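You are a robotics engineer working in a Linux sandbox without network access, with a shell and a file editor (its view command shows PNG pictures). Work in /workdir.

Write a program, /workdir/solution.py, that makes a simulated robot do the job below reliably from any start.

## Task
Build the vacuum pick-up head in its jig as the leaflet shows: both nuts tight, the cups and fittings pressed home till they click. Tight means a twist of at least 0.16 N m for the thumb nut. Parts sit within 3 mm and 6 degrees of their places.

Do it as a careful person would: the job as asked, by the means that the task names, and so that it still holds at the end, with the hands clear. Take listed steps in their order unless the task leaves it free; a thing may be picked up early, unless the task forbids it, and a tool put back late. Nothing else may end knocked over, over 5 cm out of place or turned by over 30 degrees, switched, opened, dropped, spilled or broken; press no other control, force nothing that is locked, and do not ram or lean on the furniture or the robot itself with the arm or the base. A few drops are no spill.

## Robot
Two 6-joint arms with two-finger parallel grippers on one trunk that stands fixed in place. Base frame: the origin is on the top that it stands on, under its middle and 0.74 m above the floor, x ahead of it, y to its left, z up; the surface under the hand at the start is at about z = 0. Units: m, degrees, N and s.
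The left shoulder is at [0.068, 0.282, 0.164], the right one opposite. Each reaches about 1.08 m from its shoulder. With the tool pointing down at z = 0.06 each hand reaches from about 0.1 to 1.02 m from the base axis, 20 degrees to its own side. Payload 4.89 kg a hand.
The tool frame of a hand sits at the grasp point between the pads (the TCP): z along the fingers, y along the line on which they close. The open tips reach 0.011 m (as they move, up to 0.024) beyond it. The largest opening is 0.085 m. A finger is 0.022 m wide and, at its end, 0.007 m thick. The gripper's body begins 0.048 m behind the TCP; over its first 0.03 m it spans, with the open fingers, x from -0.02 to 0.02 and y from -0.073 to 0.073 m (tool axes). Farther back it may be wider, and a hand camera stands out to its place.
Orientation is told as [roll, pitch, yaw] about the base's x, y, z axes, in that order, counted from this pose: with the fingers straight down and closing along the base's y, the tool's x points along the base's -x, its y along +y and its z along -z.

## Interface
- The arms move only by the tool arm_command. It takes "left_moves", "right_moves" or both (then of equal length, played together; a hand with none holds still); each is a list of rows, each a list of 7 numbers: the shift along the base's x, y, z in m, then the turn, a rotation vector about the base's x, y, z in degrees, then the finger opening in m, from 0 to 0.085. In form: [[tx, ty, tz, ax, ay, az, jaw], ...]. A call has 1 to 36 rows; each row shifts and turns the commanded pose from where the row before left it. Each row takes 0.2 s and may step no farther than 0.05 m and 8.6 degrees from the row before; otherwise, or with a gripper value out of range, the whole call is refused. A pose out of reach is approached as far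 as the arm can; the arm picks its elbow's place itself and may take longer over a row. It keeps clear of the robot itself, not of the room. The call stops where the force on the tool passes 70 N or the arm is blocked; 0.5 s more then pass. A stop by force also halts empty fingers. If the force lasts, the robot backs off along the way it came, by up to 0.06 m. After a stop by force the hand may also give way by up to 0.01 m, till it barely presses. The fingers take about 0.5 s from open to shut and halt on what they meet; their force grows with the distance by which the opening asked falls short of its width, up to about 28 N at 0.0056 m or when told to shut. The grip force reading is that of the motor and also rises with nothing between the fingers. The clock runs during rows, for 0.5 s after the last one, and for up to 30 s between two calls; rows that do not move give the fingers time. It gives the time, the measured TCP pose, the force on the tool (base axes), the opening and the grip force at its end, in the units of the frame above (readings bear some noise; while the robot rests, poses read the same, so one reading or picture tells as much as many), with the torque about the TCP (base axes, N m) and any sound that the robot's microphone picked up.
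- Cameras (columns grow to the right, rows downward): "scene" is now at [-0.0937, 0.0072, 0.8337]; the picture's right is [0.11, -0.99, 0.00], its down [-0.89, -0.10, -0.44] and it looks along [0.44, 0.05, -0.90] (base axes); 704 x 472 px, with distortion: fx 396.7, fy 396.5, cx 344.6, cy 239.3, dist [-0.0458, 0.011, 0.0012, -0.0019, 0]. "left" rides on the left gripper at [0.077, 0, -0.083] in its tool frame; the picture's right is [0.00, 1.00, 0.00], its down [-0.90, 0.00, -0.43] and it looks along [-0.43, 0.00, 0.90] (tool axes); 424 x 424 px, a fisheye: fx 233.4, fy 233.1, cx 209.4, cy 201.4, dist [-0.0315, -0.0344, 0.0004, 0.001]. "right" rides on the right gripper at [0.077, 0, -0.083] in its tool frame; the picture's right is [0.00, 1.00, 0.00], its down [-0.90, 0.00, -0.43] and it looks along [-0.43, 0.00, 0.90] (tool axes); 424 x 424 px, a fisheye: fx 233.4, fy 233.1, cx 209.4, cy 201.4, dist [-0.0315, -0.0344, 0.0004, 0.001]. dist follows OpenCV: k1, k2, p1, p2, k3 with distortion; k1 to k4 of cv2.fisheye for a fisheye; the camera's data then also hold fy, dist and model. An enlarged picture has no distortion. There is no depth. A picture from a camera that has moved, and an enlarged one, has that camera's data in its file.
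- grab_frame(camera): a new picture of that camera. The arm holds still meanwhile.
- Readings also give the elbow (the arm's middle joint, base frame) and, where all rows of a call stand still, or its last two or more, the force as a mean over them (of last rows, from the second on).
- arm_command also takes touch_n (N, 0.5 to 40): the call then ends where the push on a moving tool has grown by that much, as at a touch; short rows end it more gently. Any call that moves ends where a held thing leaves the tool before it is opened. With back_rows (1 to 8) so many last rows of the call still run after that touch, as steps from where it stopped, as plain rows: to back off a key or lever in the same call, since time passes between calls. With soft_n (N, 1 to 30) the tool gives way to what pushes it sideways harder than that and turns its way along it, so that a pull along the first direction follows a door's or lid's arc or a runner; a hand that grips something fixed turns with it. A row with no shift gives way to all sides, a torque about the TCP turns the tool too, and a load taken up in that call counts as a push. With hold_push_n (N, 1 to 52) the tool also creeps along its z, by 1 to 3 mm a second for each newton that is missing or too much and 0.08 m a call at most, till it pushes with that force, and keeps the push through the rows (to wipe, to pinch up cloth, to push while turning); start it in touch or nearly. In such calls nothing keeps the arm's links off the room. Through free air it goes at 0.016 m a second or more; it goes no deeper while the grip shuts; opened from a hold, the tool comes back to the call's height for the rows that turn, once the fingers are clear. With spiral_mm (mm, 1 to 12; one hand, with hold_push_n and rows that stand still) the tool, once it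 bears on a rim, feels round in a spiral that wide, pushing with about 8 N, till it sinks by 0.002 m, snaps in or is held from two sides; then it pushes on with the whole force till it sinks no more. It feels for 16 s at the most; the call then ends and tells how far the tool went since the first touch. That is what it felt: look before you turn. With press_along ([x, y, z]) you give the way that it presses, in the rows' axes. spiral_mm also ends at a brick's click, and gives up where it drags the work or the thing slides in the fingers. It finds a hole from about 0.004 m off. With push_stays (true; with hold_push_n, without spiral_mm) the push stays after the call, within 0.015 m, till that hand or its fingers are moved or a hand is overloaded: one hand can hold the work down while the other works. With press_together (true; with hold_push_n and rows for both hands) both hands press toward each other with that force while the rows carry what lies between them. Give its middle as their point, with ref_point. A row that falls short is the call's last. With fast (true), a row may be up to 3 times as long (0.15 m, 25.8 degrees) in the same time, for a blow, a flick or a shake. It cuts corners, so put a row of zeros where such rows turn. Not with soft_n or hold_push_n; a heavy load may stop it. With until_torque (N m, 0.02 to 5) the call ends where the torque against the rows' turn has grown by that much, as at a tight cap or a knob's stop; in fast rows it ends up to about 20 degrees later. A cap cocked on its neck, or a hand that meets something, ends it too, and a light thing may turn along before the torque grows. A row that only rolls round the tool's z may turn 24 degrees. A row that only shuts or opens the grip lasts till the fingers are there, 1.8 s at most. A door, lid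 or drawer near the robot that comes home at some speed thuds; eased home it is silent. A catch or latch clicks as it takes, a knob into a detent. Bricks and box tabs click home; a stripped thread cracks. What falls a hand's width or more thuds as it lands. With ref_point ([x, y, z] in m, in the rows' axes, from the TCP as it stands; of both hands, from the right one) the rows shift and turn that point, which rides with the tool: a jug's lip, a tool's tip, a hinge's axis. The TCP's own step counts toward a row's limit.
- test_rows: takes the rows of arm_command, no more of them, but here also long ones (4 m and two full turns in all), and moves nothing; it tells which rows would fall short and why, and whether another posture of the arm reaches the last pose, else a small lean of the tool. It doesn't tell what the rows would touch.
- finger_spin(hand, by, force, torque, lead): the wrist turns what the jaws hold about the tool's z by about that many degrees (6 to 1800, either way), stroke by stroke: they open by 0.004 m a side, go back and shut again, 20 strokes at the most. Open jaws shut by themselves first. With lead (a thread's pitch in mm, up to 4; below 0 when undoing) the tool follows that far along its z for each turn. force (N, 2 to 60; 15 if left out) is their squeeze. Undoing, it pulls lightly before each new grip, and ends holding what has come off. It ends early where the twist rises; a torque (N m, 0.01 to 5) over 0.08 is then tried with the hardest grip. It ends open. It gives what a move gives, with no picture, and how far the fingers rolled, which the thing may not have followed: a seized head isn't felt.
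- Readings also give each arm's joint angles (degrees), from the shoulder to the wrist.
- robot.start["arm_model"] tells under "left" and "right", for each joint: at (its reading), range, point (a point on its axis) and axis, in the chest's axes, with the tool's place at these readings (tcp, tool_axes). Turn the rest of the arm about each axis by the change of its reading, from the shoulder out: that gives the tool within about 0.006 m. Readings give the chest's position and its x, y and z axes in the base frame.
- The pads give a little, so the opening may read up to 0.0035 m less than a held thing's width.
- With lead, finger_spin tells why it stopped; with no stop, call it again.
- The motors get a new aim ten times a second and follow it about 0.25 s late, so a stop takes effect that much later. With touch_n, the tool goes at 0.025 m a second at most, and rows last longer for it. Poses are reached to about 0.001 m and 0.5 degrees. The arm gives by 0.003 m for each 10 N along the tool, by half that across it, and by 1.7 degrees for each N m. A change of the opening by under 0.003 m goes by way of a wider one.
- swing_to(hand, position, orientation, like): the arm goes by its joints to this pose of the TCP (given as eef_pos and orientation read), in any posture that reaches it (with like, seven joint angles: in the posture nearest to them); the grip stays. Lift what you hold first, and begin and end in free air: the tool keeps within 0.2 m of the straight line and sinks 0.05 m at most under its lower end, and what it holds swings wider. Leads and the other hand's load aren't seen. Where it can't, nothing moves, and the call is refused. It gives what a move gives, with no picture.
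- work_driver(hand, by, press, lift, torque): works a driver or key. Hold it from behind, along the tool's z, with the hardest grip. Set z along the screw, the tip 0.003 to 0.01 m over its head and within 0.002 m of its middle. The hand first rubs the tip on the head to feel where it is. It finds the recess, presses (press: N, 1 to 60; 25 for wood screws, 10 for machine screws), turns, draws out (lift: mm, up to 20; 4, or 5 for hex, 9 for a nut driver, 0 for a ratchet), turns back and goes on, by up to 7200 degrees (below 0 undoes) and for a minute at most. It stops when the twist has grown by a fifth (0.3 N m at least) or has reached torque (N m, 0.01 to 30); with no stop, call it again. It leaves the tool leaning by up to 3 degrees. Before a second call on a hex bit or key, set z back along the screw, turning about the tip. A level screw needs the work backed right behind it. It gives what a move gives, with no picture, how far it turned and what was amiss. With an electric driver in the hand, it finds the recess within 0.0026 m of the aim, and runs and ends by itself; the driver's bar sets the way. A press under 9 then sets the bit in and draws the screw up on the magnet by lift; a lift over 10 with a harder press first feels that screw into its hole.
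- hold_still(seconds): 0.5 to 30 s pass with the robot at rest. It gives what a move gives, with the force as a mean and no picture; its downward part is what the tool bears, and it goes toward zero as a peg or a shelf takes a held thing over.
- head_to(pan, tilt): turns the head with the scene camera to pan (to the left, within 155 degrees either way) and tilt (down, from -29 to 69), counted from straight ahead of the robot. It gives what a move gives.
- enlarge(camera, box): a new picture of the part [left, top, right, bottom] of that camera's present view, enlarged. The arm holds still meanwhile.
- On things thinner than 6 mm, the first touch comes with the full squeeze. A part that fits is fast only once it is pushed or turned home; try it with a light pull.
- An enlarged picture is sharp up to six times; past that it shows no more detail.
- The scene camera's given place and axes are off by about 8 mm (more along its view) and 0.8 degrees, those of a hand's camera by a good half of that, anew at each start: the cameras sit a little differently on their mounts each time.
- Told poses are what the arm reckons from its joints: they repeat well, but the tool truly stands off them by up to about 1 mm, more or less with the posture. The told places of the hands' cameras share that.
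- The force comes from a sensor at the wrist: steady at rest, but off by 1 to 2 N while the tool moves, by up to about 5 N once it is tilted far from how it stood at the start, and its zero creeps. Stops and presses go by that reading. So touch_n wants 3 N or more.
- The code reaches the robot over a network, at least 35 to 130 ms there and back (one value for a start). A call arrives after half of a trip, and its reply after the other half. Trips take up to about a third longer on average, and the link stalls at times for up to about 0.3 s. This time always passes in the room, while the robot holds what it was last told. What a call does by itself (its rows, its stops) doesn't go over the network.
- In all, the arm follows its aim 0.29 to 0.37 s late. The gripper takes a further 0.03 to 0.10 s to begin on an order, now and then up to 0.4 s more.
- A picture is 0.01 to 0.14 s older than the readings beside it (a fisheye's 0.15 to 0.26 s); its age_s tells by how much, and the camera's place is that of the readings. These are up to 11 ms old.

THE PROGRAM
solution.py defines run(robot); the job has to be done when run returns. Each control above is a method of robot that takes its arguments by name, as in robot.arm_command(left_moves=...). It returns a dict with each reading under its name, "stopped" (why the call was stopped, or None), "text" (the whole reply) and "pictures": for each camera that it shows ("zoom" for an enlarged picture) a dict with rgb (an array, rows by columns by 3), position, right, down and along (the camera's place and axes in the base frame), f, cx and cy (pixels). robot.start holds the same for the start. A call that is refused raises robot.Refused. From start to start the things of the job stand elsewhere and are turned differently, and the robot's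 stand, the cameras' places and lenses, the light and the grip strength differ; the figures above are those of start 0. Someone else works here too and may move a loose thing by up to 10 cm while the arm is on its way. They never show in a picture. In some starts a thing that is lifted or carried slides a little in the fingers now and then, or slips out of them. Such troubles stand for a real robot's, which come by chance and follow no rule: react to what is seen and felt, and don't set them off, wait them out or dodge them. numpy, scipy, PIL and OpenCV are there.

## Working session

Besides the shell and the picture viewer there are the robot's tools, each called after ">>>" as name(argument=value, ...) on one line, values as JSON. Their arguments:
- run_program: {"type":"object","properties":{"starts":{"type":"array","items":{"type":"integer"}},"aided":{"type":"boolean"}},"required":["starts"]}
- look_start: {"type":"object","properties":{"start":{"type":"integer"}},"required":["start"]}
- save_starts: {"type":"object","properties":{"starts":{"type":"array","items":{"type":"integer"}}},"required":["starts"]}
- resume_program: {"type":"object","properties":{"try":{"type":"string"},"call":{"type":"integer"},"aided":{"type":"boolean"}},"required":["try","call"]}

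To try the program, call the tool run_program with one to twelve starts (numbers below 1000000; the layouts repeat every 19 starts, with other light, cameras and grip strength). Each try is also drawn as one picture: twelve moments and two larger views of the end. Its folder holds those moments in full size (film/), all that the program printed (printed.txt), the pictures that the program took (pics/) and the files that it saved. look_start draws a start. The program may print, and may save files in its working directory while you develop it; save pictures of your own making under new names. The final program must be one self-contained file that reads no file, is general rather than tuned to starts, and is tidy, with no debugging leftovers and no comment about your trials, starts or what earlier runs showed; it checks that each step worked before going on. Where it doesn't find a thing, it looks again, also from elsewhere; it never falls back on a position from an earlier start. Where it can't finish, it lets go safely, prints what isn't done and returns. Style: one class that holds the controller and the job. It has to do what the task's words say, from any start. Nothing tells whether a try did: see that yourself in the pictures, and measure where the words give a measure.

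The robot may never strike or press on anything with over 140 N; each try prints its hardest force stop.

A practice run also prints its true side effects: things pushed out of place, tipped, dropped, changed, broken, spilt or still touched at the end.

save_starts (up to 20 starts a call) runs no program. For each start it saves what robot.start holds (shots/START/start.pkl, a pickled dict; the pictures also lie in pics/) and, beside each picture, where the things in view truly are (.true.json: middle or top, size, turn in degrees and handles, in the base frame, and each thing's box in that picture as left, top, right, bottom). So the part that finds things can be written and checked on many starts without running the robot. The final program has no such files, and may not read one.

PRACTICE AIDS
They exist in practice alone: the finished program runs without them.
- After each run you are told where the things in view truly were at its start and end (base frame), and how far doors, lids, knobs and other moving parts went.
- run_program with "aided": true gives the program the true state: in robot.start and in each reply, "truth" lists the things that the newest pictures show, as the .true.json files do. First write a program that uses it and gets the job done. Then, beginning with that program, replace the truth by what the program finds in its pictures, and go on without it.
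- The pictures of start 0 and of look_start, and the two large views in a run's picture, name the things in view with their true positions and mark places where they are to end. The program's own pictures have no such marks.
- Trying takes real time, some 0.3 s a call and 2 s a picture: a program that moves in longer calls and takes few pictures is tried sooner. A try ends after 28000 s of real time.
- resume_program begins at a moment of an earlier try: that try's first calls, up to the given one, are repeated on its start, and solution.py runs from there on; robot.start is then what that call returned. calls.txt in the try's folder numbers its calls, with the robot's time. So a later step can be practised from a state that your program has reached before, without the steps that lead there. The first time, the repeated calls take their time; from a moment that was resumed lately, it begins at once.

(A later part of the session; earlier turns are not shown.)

```bash
cd /workdir && sed -n 480,960p main.py
```

```text
    rim = max(2, int(0.002 * pixels_per_metre(view, pose[:3, 3])))
    shape = np.pad(mask[top:top + height, left:left + width], rim)
    halo = cv2.dilate(shape, np.ones((2 * rim + 1,) * 2, np.uint8)) - shape
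    pattern = (shape / shape.sum() - 0.7 * halo / halo.sum()).astype(np.float32)
    paint = np.pad(view.paints[ROUND[kind].paint].astype(np.float32), margin + rim)
    return cv2.matchTemplate(paint[top:top + height + 2 * (margin + rim), left:left + width + 2 * (margin + rim)],
                             pattern, cv2.TM_CCORR)


def matched(view, pose, kind, within):
    """The pose of a round part, slid at its height to where its paint shows, and how well that agrees."""
    middle = carried(pose, (0, 0, np.mean(ROUND[kind].painted)))
    margin = int(within * pixels_per_metre(view, middle))
    _, score, _, best = cv2.minMaxLoc(overlap(view, pose, kind, margin))
    there = on_plane(view, project(view, middle) + best - margin, middle[2])
    return rigid(place=there - middle) @ pose, score


# ---------------------------------------------------------------- recognising things
def spot_long(view, kind, z):
    """Rough poses of a long thing that lies flat with its frame at this height."""
    if kind == "jig":
        return [level(p.place, p.angle) for p in patches(view, view.paints["white"], z, 0.012)
                if 0.24 < p.long < 0.31 and 0.07 < p.short < 0.125 and p.place[0] < 0.45]
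    if kind == "cover":
        return [level(p.place - (0, 0, COVER_SIZE[2]), p.angle)
                for p in patches(view, view.paints["blue"], z + COVER_SIZE[2], 0.003)
                if 0.19 < p.long < 0.26 and p.short < 0.05]
    oranges, blues = ([p.place for p in patches(view, view.paints[colour], z, 1.5e-4) if p.long < 0.03]
                      for colour in ("orange", "blue"))
    return [level((orange + far) / 2, bearing(orange - far)) @ rigid(place=(0.018, -PORT_ROW, 0))
            for orange, far in product(oranges, blues)
            if abs(span(orange, far) - 0.072) < 0.008 and any(span(near, (orange + far) / 2) < 0.004 for near in blues)]


def spot_round(view, kind):
    """Scores and rough poses of the parts of a kind that stand as they are laid out."""
    part = ROUND[kind]
    middle = np.mean(part.painted)
    found = [matched(view, rigid(place=patch.place - (0, 0, middle)), kind, 0.006)
             for patch in patches(view, view.paints[part.paint], part.foot + middle, 4e-5)
             if patch.long < 0.06 and not patch.cut]
    return [(score, pose) for pose, score in found if score > 0.4]


def spot_board(places):
    """The pose of a board, from the places of the parts in its pockets."""
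    places = [place[:2] for place in places if any(0.04 < span(place, other) < 0.058 for other in places)]
    if len(places) < 5:
        return []
    (x, y), sides, angle = cv2.minAreaRect(np.float32(places) * 1000)
    if not np.allclose(np.sort(sides)[::-1] / 1000, BOARD_POCKETS, atol=0.01):
        return []
    return [level((x / 1000, y / 1000, BOARD_TOP), angle + 90 * (sides[1] > sides[0]))]


def pose_round(views, masks, kind, place):
    """The pose of a round part that lies anyhow near a place, or None; masks show where it may be in the views."""
    part = ROUND[kind]
    steps = np.arange(-0.03, 0.031, 0.003)
    spots = grid(place[0] + steps, place[1] + steps, np.arange(0.004, 0.09, 0.003))
    votes = [sampled(cv2.GaussianBlur(np.float32(mask), (0, 0), 0.004 * pixels_per_metre(view, place)), project(view, spots))
             for view, mask in zip(views, masks)]
    centre = spots[np.argmax(np.sqrt(np.add(votes, 0.01)).prod(0) * (1 - 12 * span(spots.T, place)))]

    coarse = [Record(pose=view.pose, f=view.f / 3, centre=(view.centre - 1) / 3, size=view.size // 3, paints={
        part.paint: cv2.resize(np.float32(view.paints[part.paint]), None, fx=1 / 3, fy=1 / 3, interpolation=cv2.INTER_AREA)})
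        for view in views]
    shifts = grid(*[np.arange(-0.012, 0.0121, 0.001)] * 3)
    moves = [project(view, centre + shifts) - project(view, centre) for view in coarse]
    margin = int(np.abs(moves).max()) + 1
    trials = []
    for k, pitch in enumerate(np.degrees(np.arccos(np.linspace(1, -1, 260)))):
        pose = level(centre, 137.5 * k, pitch) @ rigid(place=(0, 0, -np.mean(part.painted)))
        scores = sum(sampled(overlap(view, pose, kind, margin), move + margin) for view, move in zip(coarse, moves))
        trials.append((scores.max(), rigid(place=shifts[scores.argmax()]) @ pose))
    picks = []
    for _, pose in sorted(trials, key=lambda trial: -trial[0]):
        if len(picks) < 10 and all(pose[:3, 2] @ other[:3, 2] < 0.9 for other in picks):
            picks.append(pose)

    best, least, slack = None, 1.15, (0.003, 0.003, 0.003, 10, 10, 0)
    for pose in picks:
        pose, _ = fit(views, round_outline(kind), pose, slack, (0.0025, 0.0012))
        pose, share = fit(views, round_outline(kind, whole=True), pose, slack, (0.0012, 0.0007))
        score = share + np.mean([overlap(view, pose, kind)[0, 0] for view in views])
        if score > least and rims(kind, pose)[:, 2].min() > -0.003:
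            best, least = pose, score
    if best is None:
        return None
    yaw, pitch = bearing(best[:3, 2]), lean(best)
    if kind == "buffer" and pitch > 90:
        yaw, pitch = yaw + 180, 180 - pitch
    pitch = 0 if pitch < 6 else 180 if pitch > 174 else pitch
    return level(carried(best, (0, 0, part.length / 2)), yaw, pitch) @ rigid(place=(0, 0, -part.length / 2))


# ---------------------------------------------------------------- ways to grip a round part
# Each gives the tool's pose, the width between the pads, the tool's pitch for setting the part down,
# whether the part can go to its seat in this grip, and a cost.
def seating_grasps(kind, pose):
    """From above, for a part that stands."""
    part = ROUND[kind]
    pitches = () if lean(pose) > 30 else (0,) if kind == "nut" else (0, -8, -15, -22)
    for yaw, pitch, higher in product(range(0, 360, 15), pitches, (0, 0.004)):
        bite = part.bite + higher - 0.7 * FINGER_HALF_WIDTH * np.sin(np.radians(pitch))
        off_flats = kind in ("fitting", "silencer") and yaw % 60 != 30
        yield Record(tool=pose @ grasp_pose(np.array([0, 0, bite]), yaw, pitch, part.width), width=part.width,
                     rest=pitch, final=True, cost=25 * off_flats - 2 * pitch + 15000 * higher)


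def turning_grasps(kind, pose):
    """By the sides with a pitched tool, to stand a lying part up or lay down one that is on its head."""
    part, axis = ROUND[kind], pose[:3, 2]
    waist = carried(pose, [(0, 0, z) for z in np.arange(*part.waist, 0.001)])
    surface, fingers = rims(kind, pose), finger_points(part.width)
    yaws = range(0, 360, 30) if abs(axis[2]) > 0.999 else (bearing(axis), bearing(axis) + 180)
    for yaw, pitch, (end, cost) in product(yaws, (PITCH_RANGE[0], -28, -15, 0, 15, 30), ((0, 200), (-90, 400), (90, 400))):
        rest = pitch + wrapped(end - np.degrees(np.arctan2(axis @ heading(yaw), axis[2])))
        if not PITCH_RANGE[0] <= rest <= PITCH_RANGE[1]:
            continue
        up = tool_axes(0, rest)[2]
        for point, depth in product(waist[::3], (-0.002, 0, 0.0015, 0.004)):
            tool = grasp_pose(point + depth * tool_axes(yaw, pitch)[:, 2], yaw, pitch, part.width)
            inverse = np.linalg.inv(tool)
            x, _, z = carried(inverse, waist).T
            hold = np.sum((np.abs(x) < FINGER_HALF_WIDTH) & (z < tip_reach(part.width)))
            if hold >= 4 and (carried(inverse, surface) @ up).min() < (fingers @ up).min() + 0.001:
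                yield Record(tool=tool, width=part.width, rest=rest, final=False,
                             cost=cost - 6 * min(hold, 12) + 0.3 * (abs(pitch) + abs(rest)))


def shifting_grasps(kind, pose):
    """From above by any two sides, to take a part out of a corner."""
    surface = rims(kind, pose)
    middle = carried(pose, (0, 0, np.mean(ROUND[kind].waist)))
    for turn, ahead, depth in product(range(0, 360, 15), (0, -0.007, 0.007), (0.005, 0.002)):
        yaw = bearing(pose[:3, 2]) + turn
        across = (surface - middle) @ heading(yaw + 90)
        point = middle + ahead * heading(yaw) + (across.max() + across.min()) / 2 * heading(yaw + 90) - (0, 0, depth)
        yield Record(tool=grasp_pose(point, yaw, 0, np.ptp(across)), width=np.ptp(across), rest=0, final=False,
                     cost=500 + 2 * abs(wrapped(turn, 90)) + 3000 * (abs(ahead) - depth))


class HeadBuilder:
    """Drives the arms and cameras and does the job."""

    def __init__(self, robot):
        self.robot = robot
        self.now = robot.start
        chest = np.array(self.now["chest position"])
        self.foot = {hand: (chest + self.now["arm_model"][hand]["point"][0]) * [1, 1, 0] for hand in SIDE}
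        self.lens = dict(robot.start["pictures"])
        self.jaw = {hand: WIDE_OPEN for hand in SIDE}
        self.mount = {hand: rigid(CAMERA_AXES, CAMERA_PLACE) for hand in SIDE}
        self.scene_mount = np.eye(4)
        self.gain = {}              # each camera's white balance
        self.calibrated = set()
        self.hand = None            # the working hand; the other one is parked
        self.seen = {}              # by kind, the poses of what lies on the table
        self.astray = None          # where the thing in work was last known to be
        self.jig = None             # the jig's pose as measured from close by
        self.manifold = None
        self.held = None            # the held thing's kind, its pose in the tool's frame and the grasp that took it
        self.lifted = set()         # the kinds of which one has been off its place
        self.blocked = []           # tool poses at which the fingers met something
        self.clicked = False
        self.shifts = Counter()     # by step, how often its part has shifted in the fingers
        self.built = []             # the steps of the leaflet that are done

    # ------------------------------------------------------------ the arms
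    def pose(self, hand=None):
        hand = hand or self.hand
        roll, pitch, yaw = self.now[hand + "_orientation"]
        return rigid(tool_axes(yaw, pitch, roll), self.now[hand + "_eef_pos"])

    def opening(self):
        return self.now[self.hand + "_grip_width"]

    def arm_bearing(self, place, hand=None):
        """The bearing of the arm's plane when its tool is at this place."""
        hand = hand or self.hand
        aside = np.degrees(np.arcsin(min(1.0, WRIST_OFFSET / span(place, self.foot[hand]))))
        return wrapped(bearing(place - self.foot[hand]) + SIDE[hand] * aside)

    def nearest_column(self, place):
        """Distance and bearing to the nearest upright part of the robot itself."""
        column = min((np.zeros(3), *self.foot.values()), key=lambda column: span(column, place))
        return span(column, place), bearing(column - place)

    def path(self, hand, start, goal, step=0.04):
        """Poses along a straight line; the wrist turns the way that keeps it off its stops."""
        ends = np.array([tool_angles(start), tool_angles(goal)])
        for angles, pose in zip(ends, (start, goal)):
            arm = self.arm_bearing(pose[:3, 3], hand)
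            angles[0] = arm + wrapped(angles[0] - arm)
        shift = goal[:3, 3] - start[:3, 3]
        count = int(max(np.linalg.norm(shift) / step, np.abs(ends[1] - ends[0]).sum() / 8)) + 1
        return [rigid(tool_axes(*(ends[0] + share * (ends[1] - ends[0]))), start[:3, 3] + share * shift)
                for share in np.arange(1, count + 1) / count]

    def way(self, start, goal, floor):
        """Poses that lead to a goal: up to the floor, away from the robot's columns, across and down."""
        def clear(pose):
            pose = lifted(pose, max(0, floor - pose[2, 3]))
            distance, direction = self.nearest_column(pose[:3, 3])
            return [pose, rigid(place=-(0.2 - distance) * heading(direction)) @ pose] if distance < 0.17 else [pose]

        if span(start[:3, 3], goal[:3, 3]) < 0.01 and apart(start, goal)[1] < 15:
            return [goal]
        return clear(start) + clear(goal)[::-1] + [goal]

    def rows(self, hand, poses):
        rows, before = [], self.pose(hand)
        for pose in poses:
            turn = Rotation.from_matrix(pose[:3, :3] @ before[:3, :3].T).as_rotvec(degrees=True)
            rows.append([float(v) for v in (*(pose[:3, 3] - before[:3, 3]), *turn, self.jaw[hand])])
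            before = pose
        return rows

    def play(self, hand, poses, **options):
        rows = self.rows(hand, poses)
        for first in range(0, len(rows), 36):
            self.now = self.robot.arm_command(**{hand + "_moves": rows[first:first + 36]}, **options)
            self.clicked |= any(sound in str(self.now.get("heard")) for sound in ("snap", "click"))
            if self.now["stopped"]:
                break
        if self.held and (self.opening() < 0.003 or "left the tool" in str(self.now["stopped"])):
            self.astray, self.held = self.held_pose()[:3, 3], None
            raise Setback("it slipped out of the fingers")

    def move(self, *goals, step=0.04, **options):
        """Goes through free air by these poses and comes to rest at the last."""
        for goals in (goals, goals[-1:]):
            poses = [self.pose()]
            for goal in goals:
                poses += self.path(self.hand, poses[-1], goal, step) + [goal]
            self.play(self.hand, poses[1:] + [goals[-1]], **options)
            distance, angle = apart(self.pose(), goals[-1])
            if distance < 0.004 and angle < 3 and not self.now["stopped"]:
                return
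            if self.now["stopped"] or distance > 0.015:
                break
        raise Setback(f"the {self.hand} hand did not get to its goal ({self.now['stopped'] or 'out of reach'})")

    def go(self, goal, floor, step=0.04):
        self.move(*self.way(self.pose(), goal, floor), step=step)

    def reachable(self, goals, floor):
        """Whether the hand can go to these poses in turn."""
        poses = [self.pose()]
        for goal in goals:
            for stage in self.way(poses[-1], goal, floor):
                if max(apart(poses[-1], stage)) > 1e-4:
                    poses += self.path(self.hand, poses[-1], stage)[::-6][::-1]
        rows = self.rows(self.hand, poses[1:] or poses)
        return "fall short" not in self.robot.test_rows(**{self.hand + "_moves": rows[:36]})["text"]

    def feel_to(self, goal, force, step=0.003):
        """Goes toward a pose till the tool meets this force; tells how far short it stopped."""
        self.play(self.hand, self.path(self.hand, self.pose(), goal, step), touch_n=force)
        short = self.pose()[:3, 3] - goal[:3, 3]
        if not self.now["stopped"] and np.linalg.norm(short) > 0.0015:
            self.play(self.hand, [rigid(place=short) @ self.pose()])
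        return np.linalg.norm(short)

    def settle(self, goal, heights):
        """Comes down over a pose in short steps, each of which takes out what the last one missed."""
        for height in heights:
            self.move(raised(goal, height), touch_n=8)

    def set_jaw(self, opening):
        self.jaw[self.hand] = float(np.clip(opening, 0, WIDE_OPEN))
        self.play(self.hand, [self.pose()])

    def swing(self, hand, direction, radius, height):
        """Turns the whole arm about its foot, the tool pointing down and facing outward."""
        here = self.pose(hand)
        arm = self.arm_bearing(here[:3, 3], hand)
        reach = np.sqrt(max(span(here[:3, 3], self.foot[hand]) ** 2 - WRIST_OFFSET ** 2, 0))
        yaw, pitch, roll = tool_angles(here)
        start = np.array([arm, reach, here[2, 3], wrapped(yaw - arm), pitch, roll])
        change = np.array([direction, radius, height, 0, 0, 0]) - start
        shift = np.radians(abs(change[0])) * (max(reach, radius) + 0.03) + np.hypot(*change[1:3])
        count = int(max(shift / 0.048, (abs(change[0] + change[3]) + np.abs(change[4:]).sum()) / 8)) + 1
        poses = []
        for share in np.arange(1, count + 1) / count:
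            arm, reach, z, twist, pitch, roll = start + share * change
            place = self.foot[hand] + reach * heading(arm) + WRIST_OFFSET * heading(arm - 90 * SIDE[hand])
            poses.append(rigid(tool_axes(arm + twist, pitch, roll), place + [0, 0, z]))
        self.play(hand, poses)
        if self.now["stopped"]:
            raise Setback(f"the {hand} arm was stopped ({self.now['stopped']})")

    def park(self, hand):
        """Swings the arm to the back, where its shoulder and its shadow are off the work."""
        here = self.pose(hand)
        self.play(hand, self.path(hand, here, lifted(here, np.clip(0.38 - here[2, 3], 0, 0.12))))
        self.swing(hand, 0, 0.42, 0.40)
        self.swing(hand, 166 * SIDE[hand], 0.50, 0.45)
        self.hand = None

    def use(self, hand):
        if hand != self.hand:
            if self.hand:
                self.park(self.hand)
            self.swing(hand, 0, 0.42, 0.40)
            self.hand = hand
            self.swing(hand, -40 * SIDE[hand], 0.44, 0.22)
        if self.built and hand not in self.calibrated:
            self.calibrate()

    def hand_for(self, place, nearest=0.42):
        """The hand for work at a place: the present one if it has room there."""
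        hands = self.calibrated if self.calibrated and not self.built else SIDE
        if self.hand and nearest < span(place, self.foot[self.hand]) < 0.86:
            return self.hand
        return min(hands, key=lambda hand: abs(span(place, self.foot[hand]) - 0.62))

    # ------------------------------------------------------------ the cameras
    def look(self, points, camera=None):
        """An enlarged, white-balanced view that holds these points."""
        camera = camera or self.hand
        lens = self.lens[camera]
        if camera == "scene":
            eye = rigid(np.array([lens["right"], lens["down"], lens["along"]]).T, lens["position"])
        else:
            eye = self.pose() @ self.mount[camera]
        flat = project(Record(pose=eye, f=1.0, centre=0.0), points)
        low, high = np.clip([flat.min(0), flat.max(0)], -1.6, 1.6)
        window = np.array([low, [high[0], low[1]], high, [low[0], high[1]]])
        if lens["model"] == "fisheye":
            radius = np.linalg.norm(window, axis=1, keepdims=True) + 1e-9
            angle = np.arctan(radius)
            window = window / radius * angle * (1 + lens["dist"][0] * angle ** 2 + lens["dist"][1] * angle ** 4)
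        pixels = window * lens["f"] + [lens["cx"], lens["cy"]]
        size = np.array(lens["rgb"].shape[1::-1])
        low = np.clip(np.floor([pixels[[0, 3], 0].mean(), pixels[[0, 1], 1].mean()]), 0, size - 24)
        high = np.clip(np.ceil([pixels[[1, 2], 0].mean(), pixels[[2, 3], 1].mean()]), low + 24, size)
        picture = self.robot.enlarge(camera=camera, box=[float(v) for v in (*low, *high)])["pictures"]["zoom"]
        return self.view_of(camera, picture)

    def view_of(self, camera, picture):
        rgb = cv2.GaussianBlur(np.asarray(picture["rgb"], np.float32), (0, 0), 0.9)
        if camera not in self.gain:
            wood = np.median(rgb[(rgb[..., 0] > 1.2 * rgb[..., 2]) & (rgb[..., 1] > 50)], axis=0)
            self.gain[camera] = (WOOD / WOOD[1] * wood[1] / wood).astype(np.float32)
        rgb = rgb * self.gain[camera]
        axes = Rotation.from_matrix(np.array([picture["right"], picture["down"], picture["along"]]).T).as_matrix()
        view = Record(camera=camera, rgb=rgb, paints=paints(rgb), f=picture["f"], boxes=[],
                      centre=np.array([picture["cx"], picture["cy"]]), size=np.array(rgb.shape[1::-1]))
        if camera == "scene":
            view.pose = self.scene_mount @ rigid(axes, picture["position"])
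        else:
            view.tool = rigid(axes @ CAMERA_AXES.T, self.pose()[:3, 3])
            view.pose = view.tool @ self.mount[camera]
            view.boxes = gripper_boxes(view.tool, self.opening())
        return view

    def look_at(self, kind, pose, margin):
        window = LONG[kind].window if kind in LONG else BOXES[kind][0]
        return self.look(carried(pose, corners(*window, np.array([margin, margin, min(margin, 0.004)]))))

    def rings_view(self, margin=0.007):
        view = self.look_at("manifold", self.manifold, margin)
        view.boxes += self.built_boxes()
        return view

    def head_views(self):
        """The table as the head camera sees it with both arms parked."""
        if self.hand:
            self.park(self.hand)
        self.now = self.robot.head_to(pan=0, tilt=64)
        self.lens["scene"] = self.robot.grab_frame(camera="scene")["pictures"]["scene"]
        return [self.look(corners((0.04, y - 0.2, 0), (0.56, y + 0.2, 0)), "scene") for y in (0, 0.27, -0.27)]

    def facing(self, place):
        """A yaw at which the hand's camera is clear of the robot and sees this place."""
        distance, direction = self.nearest_column(place)
        arm = self.arm_bearing(place)
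        return arm + np.clip(wrapped(direction - arm), -115, 115) if distance < 0.2 else arm

    def overview(self, place):
        """A wide view of the table round a place."""
        place = np.array([min(place[0], 0.46), place[1], 0.02])
        self.use(self.hand_for(place, 0.3))
        self.jaw[self.hand] = WIDE_OPEN
        distance, direction = self.nearest_column(place)
        stand = place - max(0, 0.18 - distance) * heading(direction) + (0, 0, 0.2)
        self.go(rigid(tool_axes(self.facing(place)), stand), 0.2)
        return self.look(carried(level(place, self.facing(place)), corners((-0.15, -0.15, 0), (0.15, 0.15, 0))))

    def close_views(self, place):
        """Up to three close views of a place from different sides."""
        self.use(self.hand_for(place))
        self.jaw[self.hand] = WIDE_OPEN
        height, views = max(0.106, self.headroom() + 0.015), []
        for yaw in self.facing(place) + np.array([0, -50, 50]):
            for back in (0.015, 0.05, 0.085):
                stand = rigid(tool_axes(yaw), (*(place - back * heading(yaw))[:2], height))
                if self.reachable([stand], height):
                    self.go(stand, height)
                    window = corners((-0.035, -0.035, -place[2]), (0.035, 0.035, 0.06 - place[2]))
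                    views.append(self.look(carried(level(place, yaw), window)))
                    break
        return views

    def search(self):
        """Views in which to look for a thing: round where it was last, from the head, then all over the table."""
        if self.astray is not None:
            yield self.overview(self.astray)
        yield from self.head_views()
        for place in [(0.38, y) for y in (0.42, 0.21, 0)] + [(0.15, y) for y in (0.22, 0, -0.22)] + [(0.38, -0.21), (0.38, -0.42)]:
            yield self.overview(place)

    def calibrate(self):
        """Fits the hand camera's mount to pictures of the manifold's rings from all round."""
        middle = carried(self.manifold, (0, PORT_ROW, 0))
        arm = self.arm_bearing(middle)
        self.jaw[self.hand] = WIDE_OPEN
        views = []
        for turn, pitch, height, ahead in ((0, 0, 0.17, 0), (-60, -15, 0.11, -0.01), (-130, 0, 0.10, 0.03), (-60, 0, 0.09, 0),
                                           (0, 15, 0.10, 0.02), (65, 0, 0.08, -0.02), (130, 0, 0.11, 0.03)):
            for pitch in (pitch, -10):
                stand = rigid(tool_axes(arm + turn, pitch), middle + ahead * heading(arm + turn) + (0, 0, height))
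                if self.reachable([stand], 0):
                    self.move(stand)
                    views.append(self.rings_view(0.013))
                    break
        manifold, share = fit(views, ring_outline, self.manifold, (0.01, 0.01, 0.0005, 0, 0, 3),
                              (0.009, 0.004, 0.002, 0.001), (0.005, 0.005, 0.005, 0.7, 0.7, 0.7))
        if share < 0.6 or len(views) < 5:
            raise Setback(f"the {self.hand} camera could not be calibrated")
        self.manifold = manifold
        self.mount[self.hand] = np.linalg.inv(views[0].tool) @ views[0].pose
        self.calibrated.add(self.hand)

    # ------------------------------------------------------------ what is where
    def seat(self, step, z=None):
        """The pose of a step's part with its foot at this height over the manifold, or else at home."""
        kind, x, y = step
        return self.manifold @ level((x, y, SEAT[kind][1] if z is None else z), 90 * (kind in ROUND))

    def to_do(self, kind=None):
        return [step for step in LEAFLET if step not in self.built and kind in (None, step[0])]

    def things(self):
        """Kind and pose of all that is known to be on the table."""
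        things = [(kind, pose) for kind, poses in self.seen.items() for pose in poses]
        return things + [(step[0], self.seat(step) if step[0] in SEAT else self.manifold) for step in self.built]

    def obstacles(self):
        return [box for kind, pose in self.things() for box in boxes_of(kind, pose)] + [BEYOND]

    def built_boxes(self):
        return [box for step in self.built[1:] if step[0] != "buffer" for box in boxes_of(step[0], self.seat(step))]

    def headroom(self):
        """The height from which on things pass over all that stands on the table."""
        return max([0.048] + [pose[2, 3] + high[2] for pose, _, high in self.built_boxes()]) + 0.012

    def survey(self):
        """Takes stock of the table with the head camera."""
        views = self.head_views()
        seen = {kind: [pose for view in views for pose in spot_long(view, kind, thing.height)][:1]
                for kind, thing in LONG.items()}
        taken = [box for kind, poses in seen.items() for pose in poses for box in boxes_of(kind, pose)]
        seen.update({kind: [] for kind in ROUND}, rests=list(seen["cover"]), board=[])
        found = [(score, kind, pose) for view in views for kind in ROUND for score, pose in spot_round(view, kind)]
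        for _, kind, pose in sorted(found, key=lambda entry: -entry[0]):
            if gap(pose[None, :3, 3], taken) > 0.011 and self.nearest_column(pose[:3, 3])[0] > 0.085:
                seen[kind].append(pose)
                taken.append((pose, (-0.004, -0.004, -1), (0.004, 0.004, 1)))
        for kinds in BOARDS:
            for board in spot_board([pose[:3, 3] for kind in kinds for pose in seen[kind]]):
                seen["board"].append(board)
                seen.update({kind: [rigid(board[:3, :3], pose[:3, 3]) for pose in seen[kind]] for kind in kinds})
        self.seen = seen

    def measure_jig(self):
        """Measures the jig from close by, and by it the head camera's error."""
```

```bash
cd /workdir && sed -n 960,1440p main.py
```

```text
        """Measures the jig from close by, and by it the head camera's error."""
        rough = self.seen["jig"][:]
        jig, view = self.approach("jig")
        if fit([view], screw_outline, jig, (0.0005, 0.0005, 0, 0, 0, 0), (0.001,))[1] < 0.4:
            raise Setback("the jig's screws are not where they should be")
        shift = rigid(place=jig[:3, 3] - (rough or [jig])[0][:3, 3])
        self.scene_mount = shift @ self.scene_mount
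        self.seen = {kind: [shift @ pose for pose in poses] for kind, poses in self.seen.items()}
        self.jig, self.seen["jig"] = jig, [jig]

    def measure_boards(self, views):
        """Corrects the boards that these views show, with the parts in their pockets."""
        for board in self.seen["board"]:
            pose, share = fit(views, board_outline, board, (0.003, 0.003, 0, 0, 0, 1), (0.006, 0.003, 0.0015))
            if share > 0.5:
                shift, boxes = pose @ np.linalg.inv(board), boxes_of("board", board)
                self.seen = {kind: [shift @ other if gap(other[None, :3, 3], boxes) < 0.001 else other for other in poses]
                             for kind, poses in self.seen.items()}

    def track_manifold(self):
        """Follows the manifold's play in its jig."""
        pose, share = fit([self.rings_view()], ring_outline, self.manifold, (0.001, 0.001, 0, 0, 0, 0.3))
        if share > 0.5 and apart(pose, self.jig @ rigid(place=JIG_NEST))[0] < 0.003:
            self.manifold = pose

    def unexplained(self, view, kind):
        """The mask of a part's paint, without the known things that have it."""
        paint = ROUND[kind].paint
        margin = 0.006 if view.camera == "scene" else 0.003
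        known = np.zeros(view.size[::-1], np.uint8)

        def mark(boxes, margin, value):
            for pose, low, high in boxes:
                fill_hull(known, project(view, carried(pose, corners(low, high, margin))), value)

        if paint == "white":
            mark(boxes_of("jig", self.jig), margin, 1)
            mark([(self.manifold, (*low[:2], 0), high) for low, high in BOXES["manifold"]], -0.002, 0)
        mark([(self.manifold @ level((x, PORT_ROW, 0)), (-0.009, -0.009, 0), (0.009, 0.009, 0))
              for x, other in PORTS if other == kind], margin, 1)
        for other, pose in self.things():
            if (other in ROUND and paint in (ROUND[other].paint, "white")) or (other, paint) == ("cover", "blue"):
                mark(boxes_of(other, pose), margin, 1)
        return view.paints[paint] & (known == 0)

    def hunt(self, kind):
        """The pose of a round part that has gone astray."""
        tried = []
        for view in self.search():
            found = [patch for patch in patches(view, self.unexplained(view, kind), 0.02, 3e-5) if patch.long < 0.08
                     and self.nearest_column(patch.place)[0] > 0.06 and gap(patch.place[None], [BEYOND]) > 0
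                     and not hidden(view, patch.place[None])[0]]
            for patch in sorted(found, key=lambda patch: -patch.area)[:4]:
                if any(span(patch.place, place) < 0.015 for place in tried):
                    continue
                tried.append(patch.place)
                views = self.close_views(patch.place)
                if len(views) < 2:
                    continue
                self.measure_boards(views)
                pose = pose_round(views, [self.unexplained(view, kind) for view in views], kind, patch.place)
                if pose is not None and all(span(pose[:3, 3], self.seat(step)[:3, 3]) > 0.004 or
                                            pose[2, 3] > self.seat(step)[2, 3] + 0.004
                                            for step in self.built if step[0] == kind):
                    self.seen[kind] = [other for other in self.seen[kind] if apart(pose, other)[0] > 0.008]
                    return pose
        raise Setback("it is nowhere to be seen")

    def pose_long(self, view, kind):
        """The pose of a long thing in a view, and the share of it that fits; once lifted it may lie anyhow."""
        if kind in self.lifted:
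            rises, slack = (-0.01, 0, 0.015, 0.03, 0.05), (0.01, 0.01, 0.01, 8, 8, 3)
        else:
            rises, slack = (0,), (0.01, 0.01, 0, 0, 0, 3)
        reaches = (0.012, 0.006, 0.003, 0.0015) if kind == "cover" else (0.006, 0.003, 0.0015)
        return max((fit([view], OUTLINES[kind], rough, slack, reaches)
                    for rise in rises for rough in spot_long(view, kind, LONG[kind].height + rise)),
                   key=lambda found: found[1], default=(None, 0))

    def approach(self, kind):
        """Brings the hand over a long thing; returns its pose and the view that shows it."""
        poses = self.seen[kind] or (self.pose_long(view, kind)[0] for view in self.search())
        rough = next((pose for pose in poses if pose is not None), None)
        if rough is None:
            raise Setback(f"the {kind} is nowhere to be seen")
        self.seen[kind], self.astray = [], rough[:3, 3]
        self.use(self.hand_for(rough[:3, 3], 0.24))
        self.jaw[self.hand] = WIDE_OPEN
        self.go(rigid(tool_axes(self.lengthwise(rough)), rough[:3, 3] + (0, 0, 0.2 if kind == "jig" else 0.16)), 0.15)
        view = self.look_at(kind, rough, 0.06 if kind == "manifold" else 0.035)
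        pose, share = self.pose_long(view, kind)
        if share < 0.45:
            raise Setback(f"the {kind} is not where it was")
        return pose, view

    def sits(self, view, step):
        """Whether the view shows a round part at home in this seat."""
        kind, home = step[0], self.seat(step)
        if kind == "buffer":
            top, around = (sampled(view.paints["red"], project(view, carried(home, circle((0, 0, z), radius)[0]))).mean()
                           for z, radius in ((ROUND[kind].length, 0.003), (-SEAT[kind][1], 0.0095)))
            return top > 0.7 and around < 0.08
        pose, share = fit([view], round_outline(kind, self.manifold[2, 3] + 0.001, whole=True), home,
                          (0.0003, 0.0003, 0.002, 0, 0, 0))
        return apart(pose, home)[0] < 0.0025 and share > 0.4 and overlap(view, pose, kind)[0, 0] > 0.5

    def recount(self, kind):
        """Looks which bores hold a part of this kind, since one may have fallen in or out."""
        middle = self.manifold[:3, 3]
        self.use(self.hand_for(middle, 0.3))
        self.jaw[self.hand] = WIDE_OPEN
        self.go(rigid(tool_axes(bearing(self.manifold[:3, 1])), middle + (0, 0, 0.1)), 0.13)
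        view = self.look(carried(self.manifold, corners((-0.08, -0.02, 0), (0.08, 0.02, 0.03))))
        self.built = [step for step in self.built if step[0] != kind]
        self.built += [step for step in self.to_do(kind) if self.sits(view, step)]

    # ------------------------------------------------------------ gripping and carrying
    def held_pose(self):
        return self.pose() @ self.held.pose

    def tool_for(self, pose):
        return pose @ np.linalg.inv(self.held.pose)

    def lengthwise(self, pose):
        """The tool's yaw that puts the fingers on the long sides of a thing."""
        return 90 * -SIDE[self.hand] + wrapped(bearing(pose[:3, 0]) - 90, 180)

    def room(self, tool, opening, obstacles):
        """How far the hand stays from the obstacles at this pose."""
        return gap(carried(tool, np.r_[finger_points(opening), BODY]), obstacles)

    def plan_grasp(self, kind, pose):
        """The best way to grip a round part that has room for the fingers and is in reach."""
        place = pose[:3, 3]
        distance, direction = self.nearest_column(place)
        wish, weight = (direction, 1) if distance < 0.19 else (0, 0.1)
        obstacles = self.obstacles()
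        obstacles = [box for box, far in zip(obstacles, gaps(place[None], obstacles)) if far < 0.16]
        for grasps in (seating_grasps, turning_grasps, shifting_grasps):
            plans = []
            for plan in grasps(kind, pose):
                if carried(plan.tool, finger_points(plan.width))[:, 2].min() < 0.0008 or any(
                        np.all(np.less(apart(plan.tool, tool), (0.004, 12))) for tool in self.blocked):
                    continue
                for play in (0.012, 0.005):
                    plan.opening = max(plan.width + play, 2 * ROUND[kind].radius + 0.003)
                    room = self.room(plan.tool, plan.opening, obstacles)
                    if room > 0.002:
                        break
                plan.yaw, plan.pitch, _ = tool_angles(plan.tool)
                plan.cost += weight * abs(wrapped(plan.yaw - wish)) - 40000 * min(room, 0.003) - 2000 * play
                plans += [plan] * int(room > 0.0004)
            first = self.hand_for(place)
            for hand in (first, OTHER[first]) if plans else ():
                if not 0.2 < span(place, self.foot[hand]) < 0.95:
                    continue
                self.use(hand)
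                best = {}
                for plan in sorted(plans, key=lambda plan: plan.cost):
                    if abs(wrapped(plan.yaw - self.arm_bearing(place))) < 168:
                        best.setdefault((round(plan.yaw), round(plan.pitch)), plan)
                for plan in list(best.values())[:30]:
                    self.jaw[hand] = plan.opening
                    nearer = rigid(place=0.003 * heading(direction)) @ plan.tool
                    if self.reachable([nearer, raised(nearer, 0.012)], self.headroom() + 0.03):
                        return plan
        self.blocked = []
        raise Setback("there is no way to grip it")

    def grip(self, kind, pose, plan):
        """Comes down round a thing and closes on it."""
        self.move(lifted(plan.tool, self.pose()[2, 3] - plan.tool[2, 3] - 0.003))
        if self.feel_to(plan.tool, 6) > 0.002:
            self.blocked.append(plan.tool)
            raise Setback("the fingers met something on their way down")
        self.set_jaw(0)
        if self.opening() < 0.003 or (plan.final and not -0.004 < self.opening() - plan.width < 0.003):
            raise Setback("the fingers did not close on it")
        inverse = np.linalg.inv(plan.tool)
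        miss = carried(inverse, self.pose()[:3, 3]) * (1, 0, 1)
        self.held = Record(kind=kind, pose=rigid(place=-miss) @ inverse @ pose, plan=plan)
        self.lifted.add(kind)

    def lift(self):
        """Lifts the held thing, slowly at first, till it passes over the rest."""
        here = self.pose()
        rise = self.headroom() - min(carried(pose, corners(low, high))[:, 2].min()
                                     for pose, low, high in boxes_of(self.held.kind, self.held_pose()))
        if rise > 0.002:
            self.move(raised(here, 0.012), step=0.006)
            self.move(lifted(raised(here, 0.012), max(0, rise - 0.012)))

    def release(self, play=0.005):
        if self.held:
            self.astray, self.held = self.held_pose()[:3, 3], None
        self.set_jaw(self.opening() + play)
        self.move(raised(self.pose(), 0.045), step=0.015)

    def free_spot(self):
        """The tool's pose that sets the held round part on open table, with room to take it up again."""
        kind, rest, obstacles = self.held.kind, self.held.plan.rest, self.obstacles()
        spots = [spot for spot in grid(np.arange(0.30, 0.47, 0.02), np.arange(-0.46, 0.47, 0.04), [0.005])
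                 if 0.43 < span(spot, self.foot[self.hand]) < 0.75 and gap(spot[None], obstacles) > 0.06]
        turns = (0, 20, -20, 40, -40) if rest > 35 else (0, 30, -30, 60, -60, 90, -90, 120, -120)
        for spot, turn in product(sorted(spots, key=lambda spot: span(spot, self.pose()[:3, 3])), turns):
            tool = rigid(tool_axes(self.arm_bearing(spot) + turn, rest))
            part = tool @ self.held.pose
            surface = rims(kind, part)
            tool[:3, 3] = *(spot - surface.mean(0))[:2], -surface[:, 2].min()
            again = grasp_pose(spot, bearing(-part[:3, 2]), PITCH_RANGE[0] * (lean(part) > 30), 0.02)
            if (min(self.room(pose, 0.04, obstacles) for pose in (tool, again)) > 0.015
                    and self.reachable([raised(tool, 0.025), tool], self.headroom() + 0.06)):
                return tool
        raise Setback("there is no free spot to set it down")

    def set_down(self):
        """Sets the held thing down: a round part on open table, a long one where it came from."""
        self.lift()
        tool = self.free_spot() if self.held.kind in ROUND else self.held.plan.tool
        self.go(raised(tool, 0.025), max(self.pose()[2, 3], self.headroom() + 0.06), step=0.025)
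        if self.feel_to(raised(tool, 0.004), 4) < 0.002 and not self.now["stopped"]:
            self.feel_to(raised(tool, -0.004), 4, step=0.001)
        self.release(0.010)

    def get_clear(self):
        """Empties the working hand and draws it back from the work."""
        if self.held:
            self.set_down()
        if self.hand and self.pose()[2, 3] < 0.11:
            if self.jaw[self.hand] == 0:
                self.set_jaw(self.opening() + 0.005)
            self.move(lifted(self.pose(), 0.125 - self.pose()[2, 3]), step=0.02)

    def fetch_long(self, kind):
        """Takes the manifold or the cover by its long sides and lifts it."""
        thing = LONG[kind]

        def grasp(pose):
            turn = 180 * (abs(wrapped(self.lengthwise(pose) - bearing(pose[:3, 0]))) > 90)
            tools = [pose @ grasp_pose(np.add(thing.bite, (along, 0, 0)), turn, 0, thing.width)
                     for along in (0, 0.02, -0.02, 0.04, -0.04)]
            tools = [tool for tool in tools if all(apart(tool, other)[0] > 0.008 for other in self.blocked)] or tools
            return max(tools, key=lambda tool: min(0.002, self.room(tool, thing.width + 0.016, self.obstacles())))

        pose, far = self.approach(kind)
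        self.jaw[self.hand] = thing.width + 0.016
        self.move(raised(grasp(pose), 0.055))
        views = [far, self.look_at(kind, pose, 0.012)]
        if kind in self.lifted:
            pose, share = fit(views, OUTLINES[kind], pose, (0.005, 0.005, 0.005, 5, 5, 2), (0.008, 0.004, 0.002, 0.001))
        else:
            pose, share = fit(views, OUTLINES[kind], pose, (0.003, 0.003, 0, 0, 0, 2), (0.003, 0.0015, 0.0007))
        if share < 0.55:
            raise Setback("it is not where it was")
        self.grip(kind, pose, Record(tool=grasp(pose), width=thing.width, final=True))
        self.lift()

    def fetch_round(self, kind):
        """Grips the next part of a kind, ready for its seat; one that has fallen over is stood up first."""
        part = ROUND[kind]
        for _ in range(6):
            astray = len(self.seen[kind]) < len(self.to_do(kind))
            pose = self.hunt(kind) if astray else self.seen[kind].pop(0)
            self.astray = pose[:3, 3]
            plan = self.plan_grasp(kind, pose)
            rise = rims(kind, pose)[:, 2].max() + 0.02 - carried(plan.tool, finger_points(plan.opening))[:, 2].min()
            self.go(lifted(plan.tool, rise), self.headroom() + 0.03)
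            if not astray:
                view = self.look_at(kind, pose, 0.02)
                floor = 0.001 + BOARD_TOP * (part.foot > 0)
                found, score = matched(view, pose, kind, 0.012)
                found, _ = fit([view], round_outline(kind, floor), found, (0.003, 0.003, 0, 0, 0, 0))
                _, share = fit([view], round_outline(kind, floor, whole=True), found, (1e-4, 1e-4, 0, 0, 0, 0), (0.0007,))
                shift = found[:3, 3] - pose[:3, 3]
                if score < 0.55 or share < 0.5 or np.linalg.norm(shift) > 0.009:
                    raise Setback("it is not where it was")
                if np.linalg.norm(shift) > 0.004:
                    self.seen[kind].insert(0, found)
                    continue
                pose, plan.tool = found, rigid(place=shift) @ plan.tool
            if plan.final:
                pose = pose @ level((0, 0, 0), tool_angles(np.linalg.inv(pose) @ plan.tool)[0])
            self.grip(kind, pose, plan)
            if plan.final:
                return
            self.set_down()
        raise Setback("it could not be stood up")

    def check_held(self, step):
        """Makes sure that the round part sits in the fingers as it was taken."""
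        kind, pose = step[0], self.held_pose()
        view = self.look_at(kind, pose, 0.008)
        pose = view.tool @ self.held.pose
        found, share = fit([view], round_outline(kind, whole=True), pose, (0.002, 0.0005, 0, 0, 3, 0))
        middle = (0, 0, np.mean(ROUND[kind].painted))
        if share < 0.45 or np.linalg.norm(carried(found, middle) - carried(pose, middle)) > 0.0015 or apart(found, pose)[1] > 5:
            self.shifts[step] += 1
            if self.shifts[step] <= 2:
                raise Setback("it has shifted in the fingers")

    # ------------------------------------------------------------ the job
    def lower_long(self, target, entry):
        """Carries the held manifold or cover over its place and lowers it till it is home."""
        kind = self.held.kind
        for _ in range(3):
            self.lift()
            self.go(self.tool_for(raised(target(), max(entry + 0.015, self.held_pose()[2, 3] - target()[2, 3]))),
                    self.pose()[2, 3], step=0.02)
            view = self.look_at(kind, self.held_pose(), 0.014)
            pose, share = fit([view], OUTLINES[kind], view.tool @ self.held.pose, (0.003, 0.0005, 0.002, 0.5, 4, 0.5),
                              (0.008, 0.003, 0.0015, 0.0007))
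            if share < 0.55:
                raise Setback("it has shifted in the fingers")
            self.held.pose = np.linalg.inv(view.tool) @ pose
            if self.built:
                self.track_manifold()
            self.settle(self.tool_for(target()), entry + np.array([0.006, 0.0045, 0.003]))
            if self.feel_to(self.tool_for(raised(target(), -0.002)), 10) < 0.005:
                return self.release(0.012)
        raise Setback("it does not go down into its place")

    def seat_manifold(self, step):
        if not self.calibrated:
            self.manifold, _ = self.approach("manifold")
            self.calibrate()
            self.seen["manifold"] = [self.manifold]
        if self.jig is None:
            self.measure_jig()
        nest = self.jig @ rigid(place=JIG_NEST)
        self.fetch_long("manifold")
        self.lower_long(lambda: nest, 0.019)
        self.move(raised(self.pose(), 0.03))
        view = self.look_at("manifold", nest, 0.012)
        pose, share = fit([view], ring_outline, nest, (0.002, 0.002, 0.002, 0.5, 1, 1), (0.004, 0.002, 0.001, 0.0007))
        if share < 0.55 or np.any(np.greater(apart(pose, nest), (0.0025, 2))):
            raise Setback("it does not sit in the jig")
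        self.manifold = nest
        self.track_manifold()
        self.built.append(step)

    def seat_cover(self, step):
        self.fetch_long("cover")
        if self.held_pose()[:3, 0] @ self.manifold[:3, 0] < 0:
            self.held.pose = self.held.pose @ level((0, 0, 0), 180)
        self.lower_long(lambda: self.seat(step), SEAT["cover"][0])
        self.move(raised(self.pose(), 0.05))
        view = self.look_at("cover", self.seat(step), 0.012)
        pose, share = fit([view], cover_outline, self.seat(step), (0.001, 0.001, 0.002, 0, 1, 0.5), (0.003, 0.0015, 0.0007))
        if share < 0.45 or np.any(np.greater(apart(pose, self.seat(step)), (0.0025, 2))):
            raise Setback("it does not lie flat on the manifold")
        self.built.append(step)

    def depth(self):
        """The height of the held part's foot over the manifold."""
        return self.held_pose()[2, 3] - self.manifold[2, 3]

    def feel_for_hole(self, force):
        self.play(self.hand, [self.pose()] * 2, hold_push_n=force, spiral_mm=4, press_along=[0, 0, -1])

    def drop_in(self, step):
        """Lowers a buffer or a stem into its bore."""
        z = max(SEAT[step[0]][1] - 0.001, -0.006)
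        self.feel_to(self.tool_for(self.seat(step, z)), 6)
        if self.depth() > -0.003:
            self.feel_for_hole(8)
        if self.depth() > -0.003:
            raise Setback("it does not go into its bore")
        self.release()

    def press_home(self, step):
        """Presses a fitting or a cup till it clicks; the closed fingers finish what the grip cannot."""
        entry, home = SEAT[step[0]]
        self.clicked = False
        for force in (6, 14, 25):
            self.feel_to(self.tool_for(self.seat(step, home - 0.002 - 0.0003 * force)), force)
            if force == 14 and not self.clicked and self.depth() > entry - 0.002:
                self.feel_for_hole(16)
                if not self.clicked and self.depth() > entry - 0.001:
                    raise Setback("it does not go into its seat")
            if self.clicked and (force > 6 or self.depth() < home + 0.001):
                break
        self.release()
        if not self.clicked:
            top = grasp_pose(carried(self.seat(step), (0, 0, ROUND[step[0]].length)), bearing(self.manifold[:3, 1]), 0, 0)
            self.jaw[self.hand] = 0
            self.move(raised(top, 0.03))
            self.feel_to(raised(top, -0.014), 35, step=0.002)
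            self.release(0.025)

    def tighten(self, step):
        """Runs a nut down its stud and tightens it."""
        home = self.tool_for(self.seat(step))
        self.feel_to(home, 4)
        self.held = None
        for _ in range(8):
            self.now = self.robot.finger_spin(hand=self.hand, by=720, lead=NUT_LEAD, torque=NUT_TORQUE)
            self.jaw[self.hand] = self.opening()
            height = self.pose()[2, 3] - home[2, 3]
            if "torque asked" in str(self.now["stopped"]):
                if height < 0.004:
                    return self.release()
                self.now = self.robot.finger_spin(hand=self.hand, by=-360, lead=-NUT_LEAD)
                height = self.pose()[2, 3] - home[2, 3]
            self.move(raised(home, max(0, height)))
        raise Setback("it does not come tight")

    def seat_round(self, step):
        kind = step[0]
        entry = SEAT[kind][0]
        self.fetch_round(kind)
        entered = [other for other in self.to_do(kind)
                   if span(self.held_pose()[:3, 3], self.seat(other)[:3, 3]) < 0.003 and self.depth() < entry + 0.001]
        if entered:
            step = entered[0]
            turn = bearing(self.held_pose()[:3, 0]) - bearing(self.seat(step)[:3, 0])
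            self.held.pose = self.held.pose @ level((0, 0, 0), -turn)
        else:
            self.lift()
            self.go(self.tool_for(self.seat(step, entry + 0.02)), self.pose()[2, 3], step=0.025)
            self.track_manifold()
            self.check_held(step)
            self.settle(self.tool_for(self.seat(step, entry)), (0.005, 0.003))
        self.astray = self.seat(step)[:3, 3]
        {"buffer": self.drop_in, "stem": self.drop_in, "nut": self.tighten}.get(kind, self.press_home)(step)
        if not self.sits(self.look_at(kind, self.seat(step), 0.02), step):
            raise Setback("it does not sit as it should")
        self.built.append(step)

    def build(self):
        """Does the leaflet's steps in turn; one that fails is tried again."""
        tries, failed = Counter(), False
        while self.to_do() and tries[self.to_do()[0]] < PATIENCE:
            step = self.to_do()[0]
            tries[step] += 1
            try:
                if not self.seen:
                    for hand in SIDE:
                        self.park(hand)
                    self.survey()
                if failed:
                    self.get_clear()
                    if step[0] in ("buffer", "stem"):
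                        self.recount(step[0])
                    failed = False
                if step == (self.to_do() or [None])[0]:
                    {"manifold": self.seat_manifold, "cover": self.seat_cover}.get(step[0], self.seat_round)(step)
            except (Setback, self.robot.Refused) as setback:
                print(f"{step[0]}: {setback}")
                failed = True

    def finish(self):
        """Leaves the hands empty and clear of the work, and tells what is not done."""
        try:
            self.get_clear()
        except (Setback, self.robot.Refused):
            if self.held:
                self.held = None
                self.feel_to(raised(self.pose(), -self.pose()[2, 3]), 5)
                self.set_jaw(self.opening() + 0.012)
        if self.hand:
            self.play(self.hand, self.path(self.hand, self.pose(), lifted(self.pose(), 0.1)))
        missing = ", ".join(f"{count} {kind}" for kind, count in Counter(step[0] for step in self.to_do()).items())
        print(f"Not in place: {missing}." if missing else "The pick-up head is built.")


def run(robot):
    builder = HeadBuilder(robot)
    try:
        builder.build()
    finally:
        builder.finish()
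```

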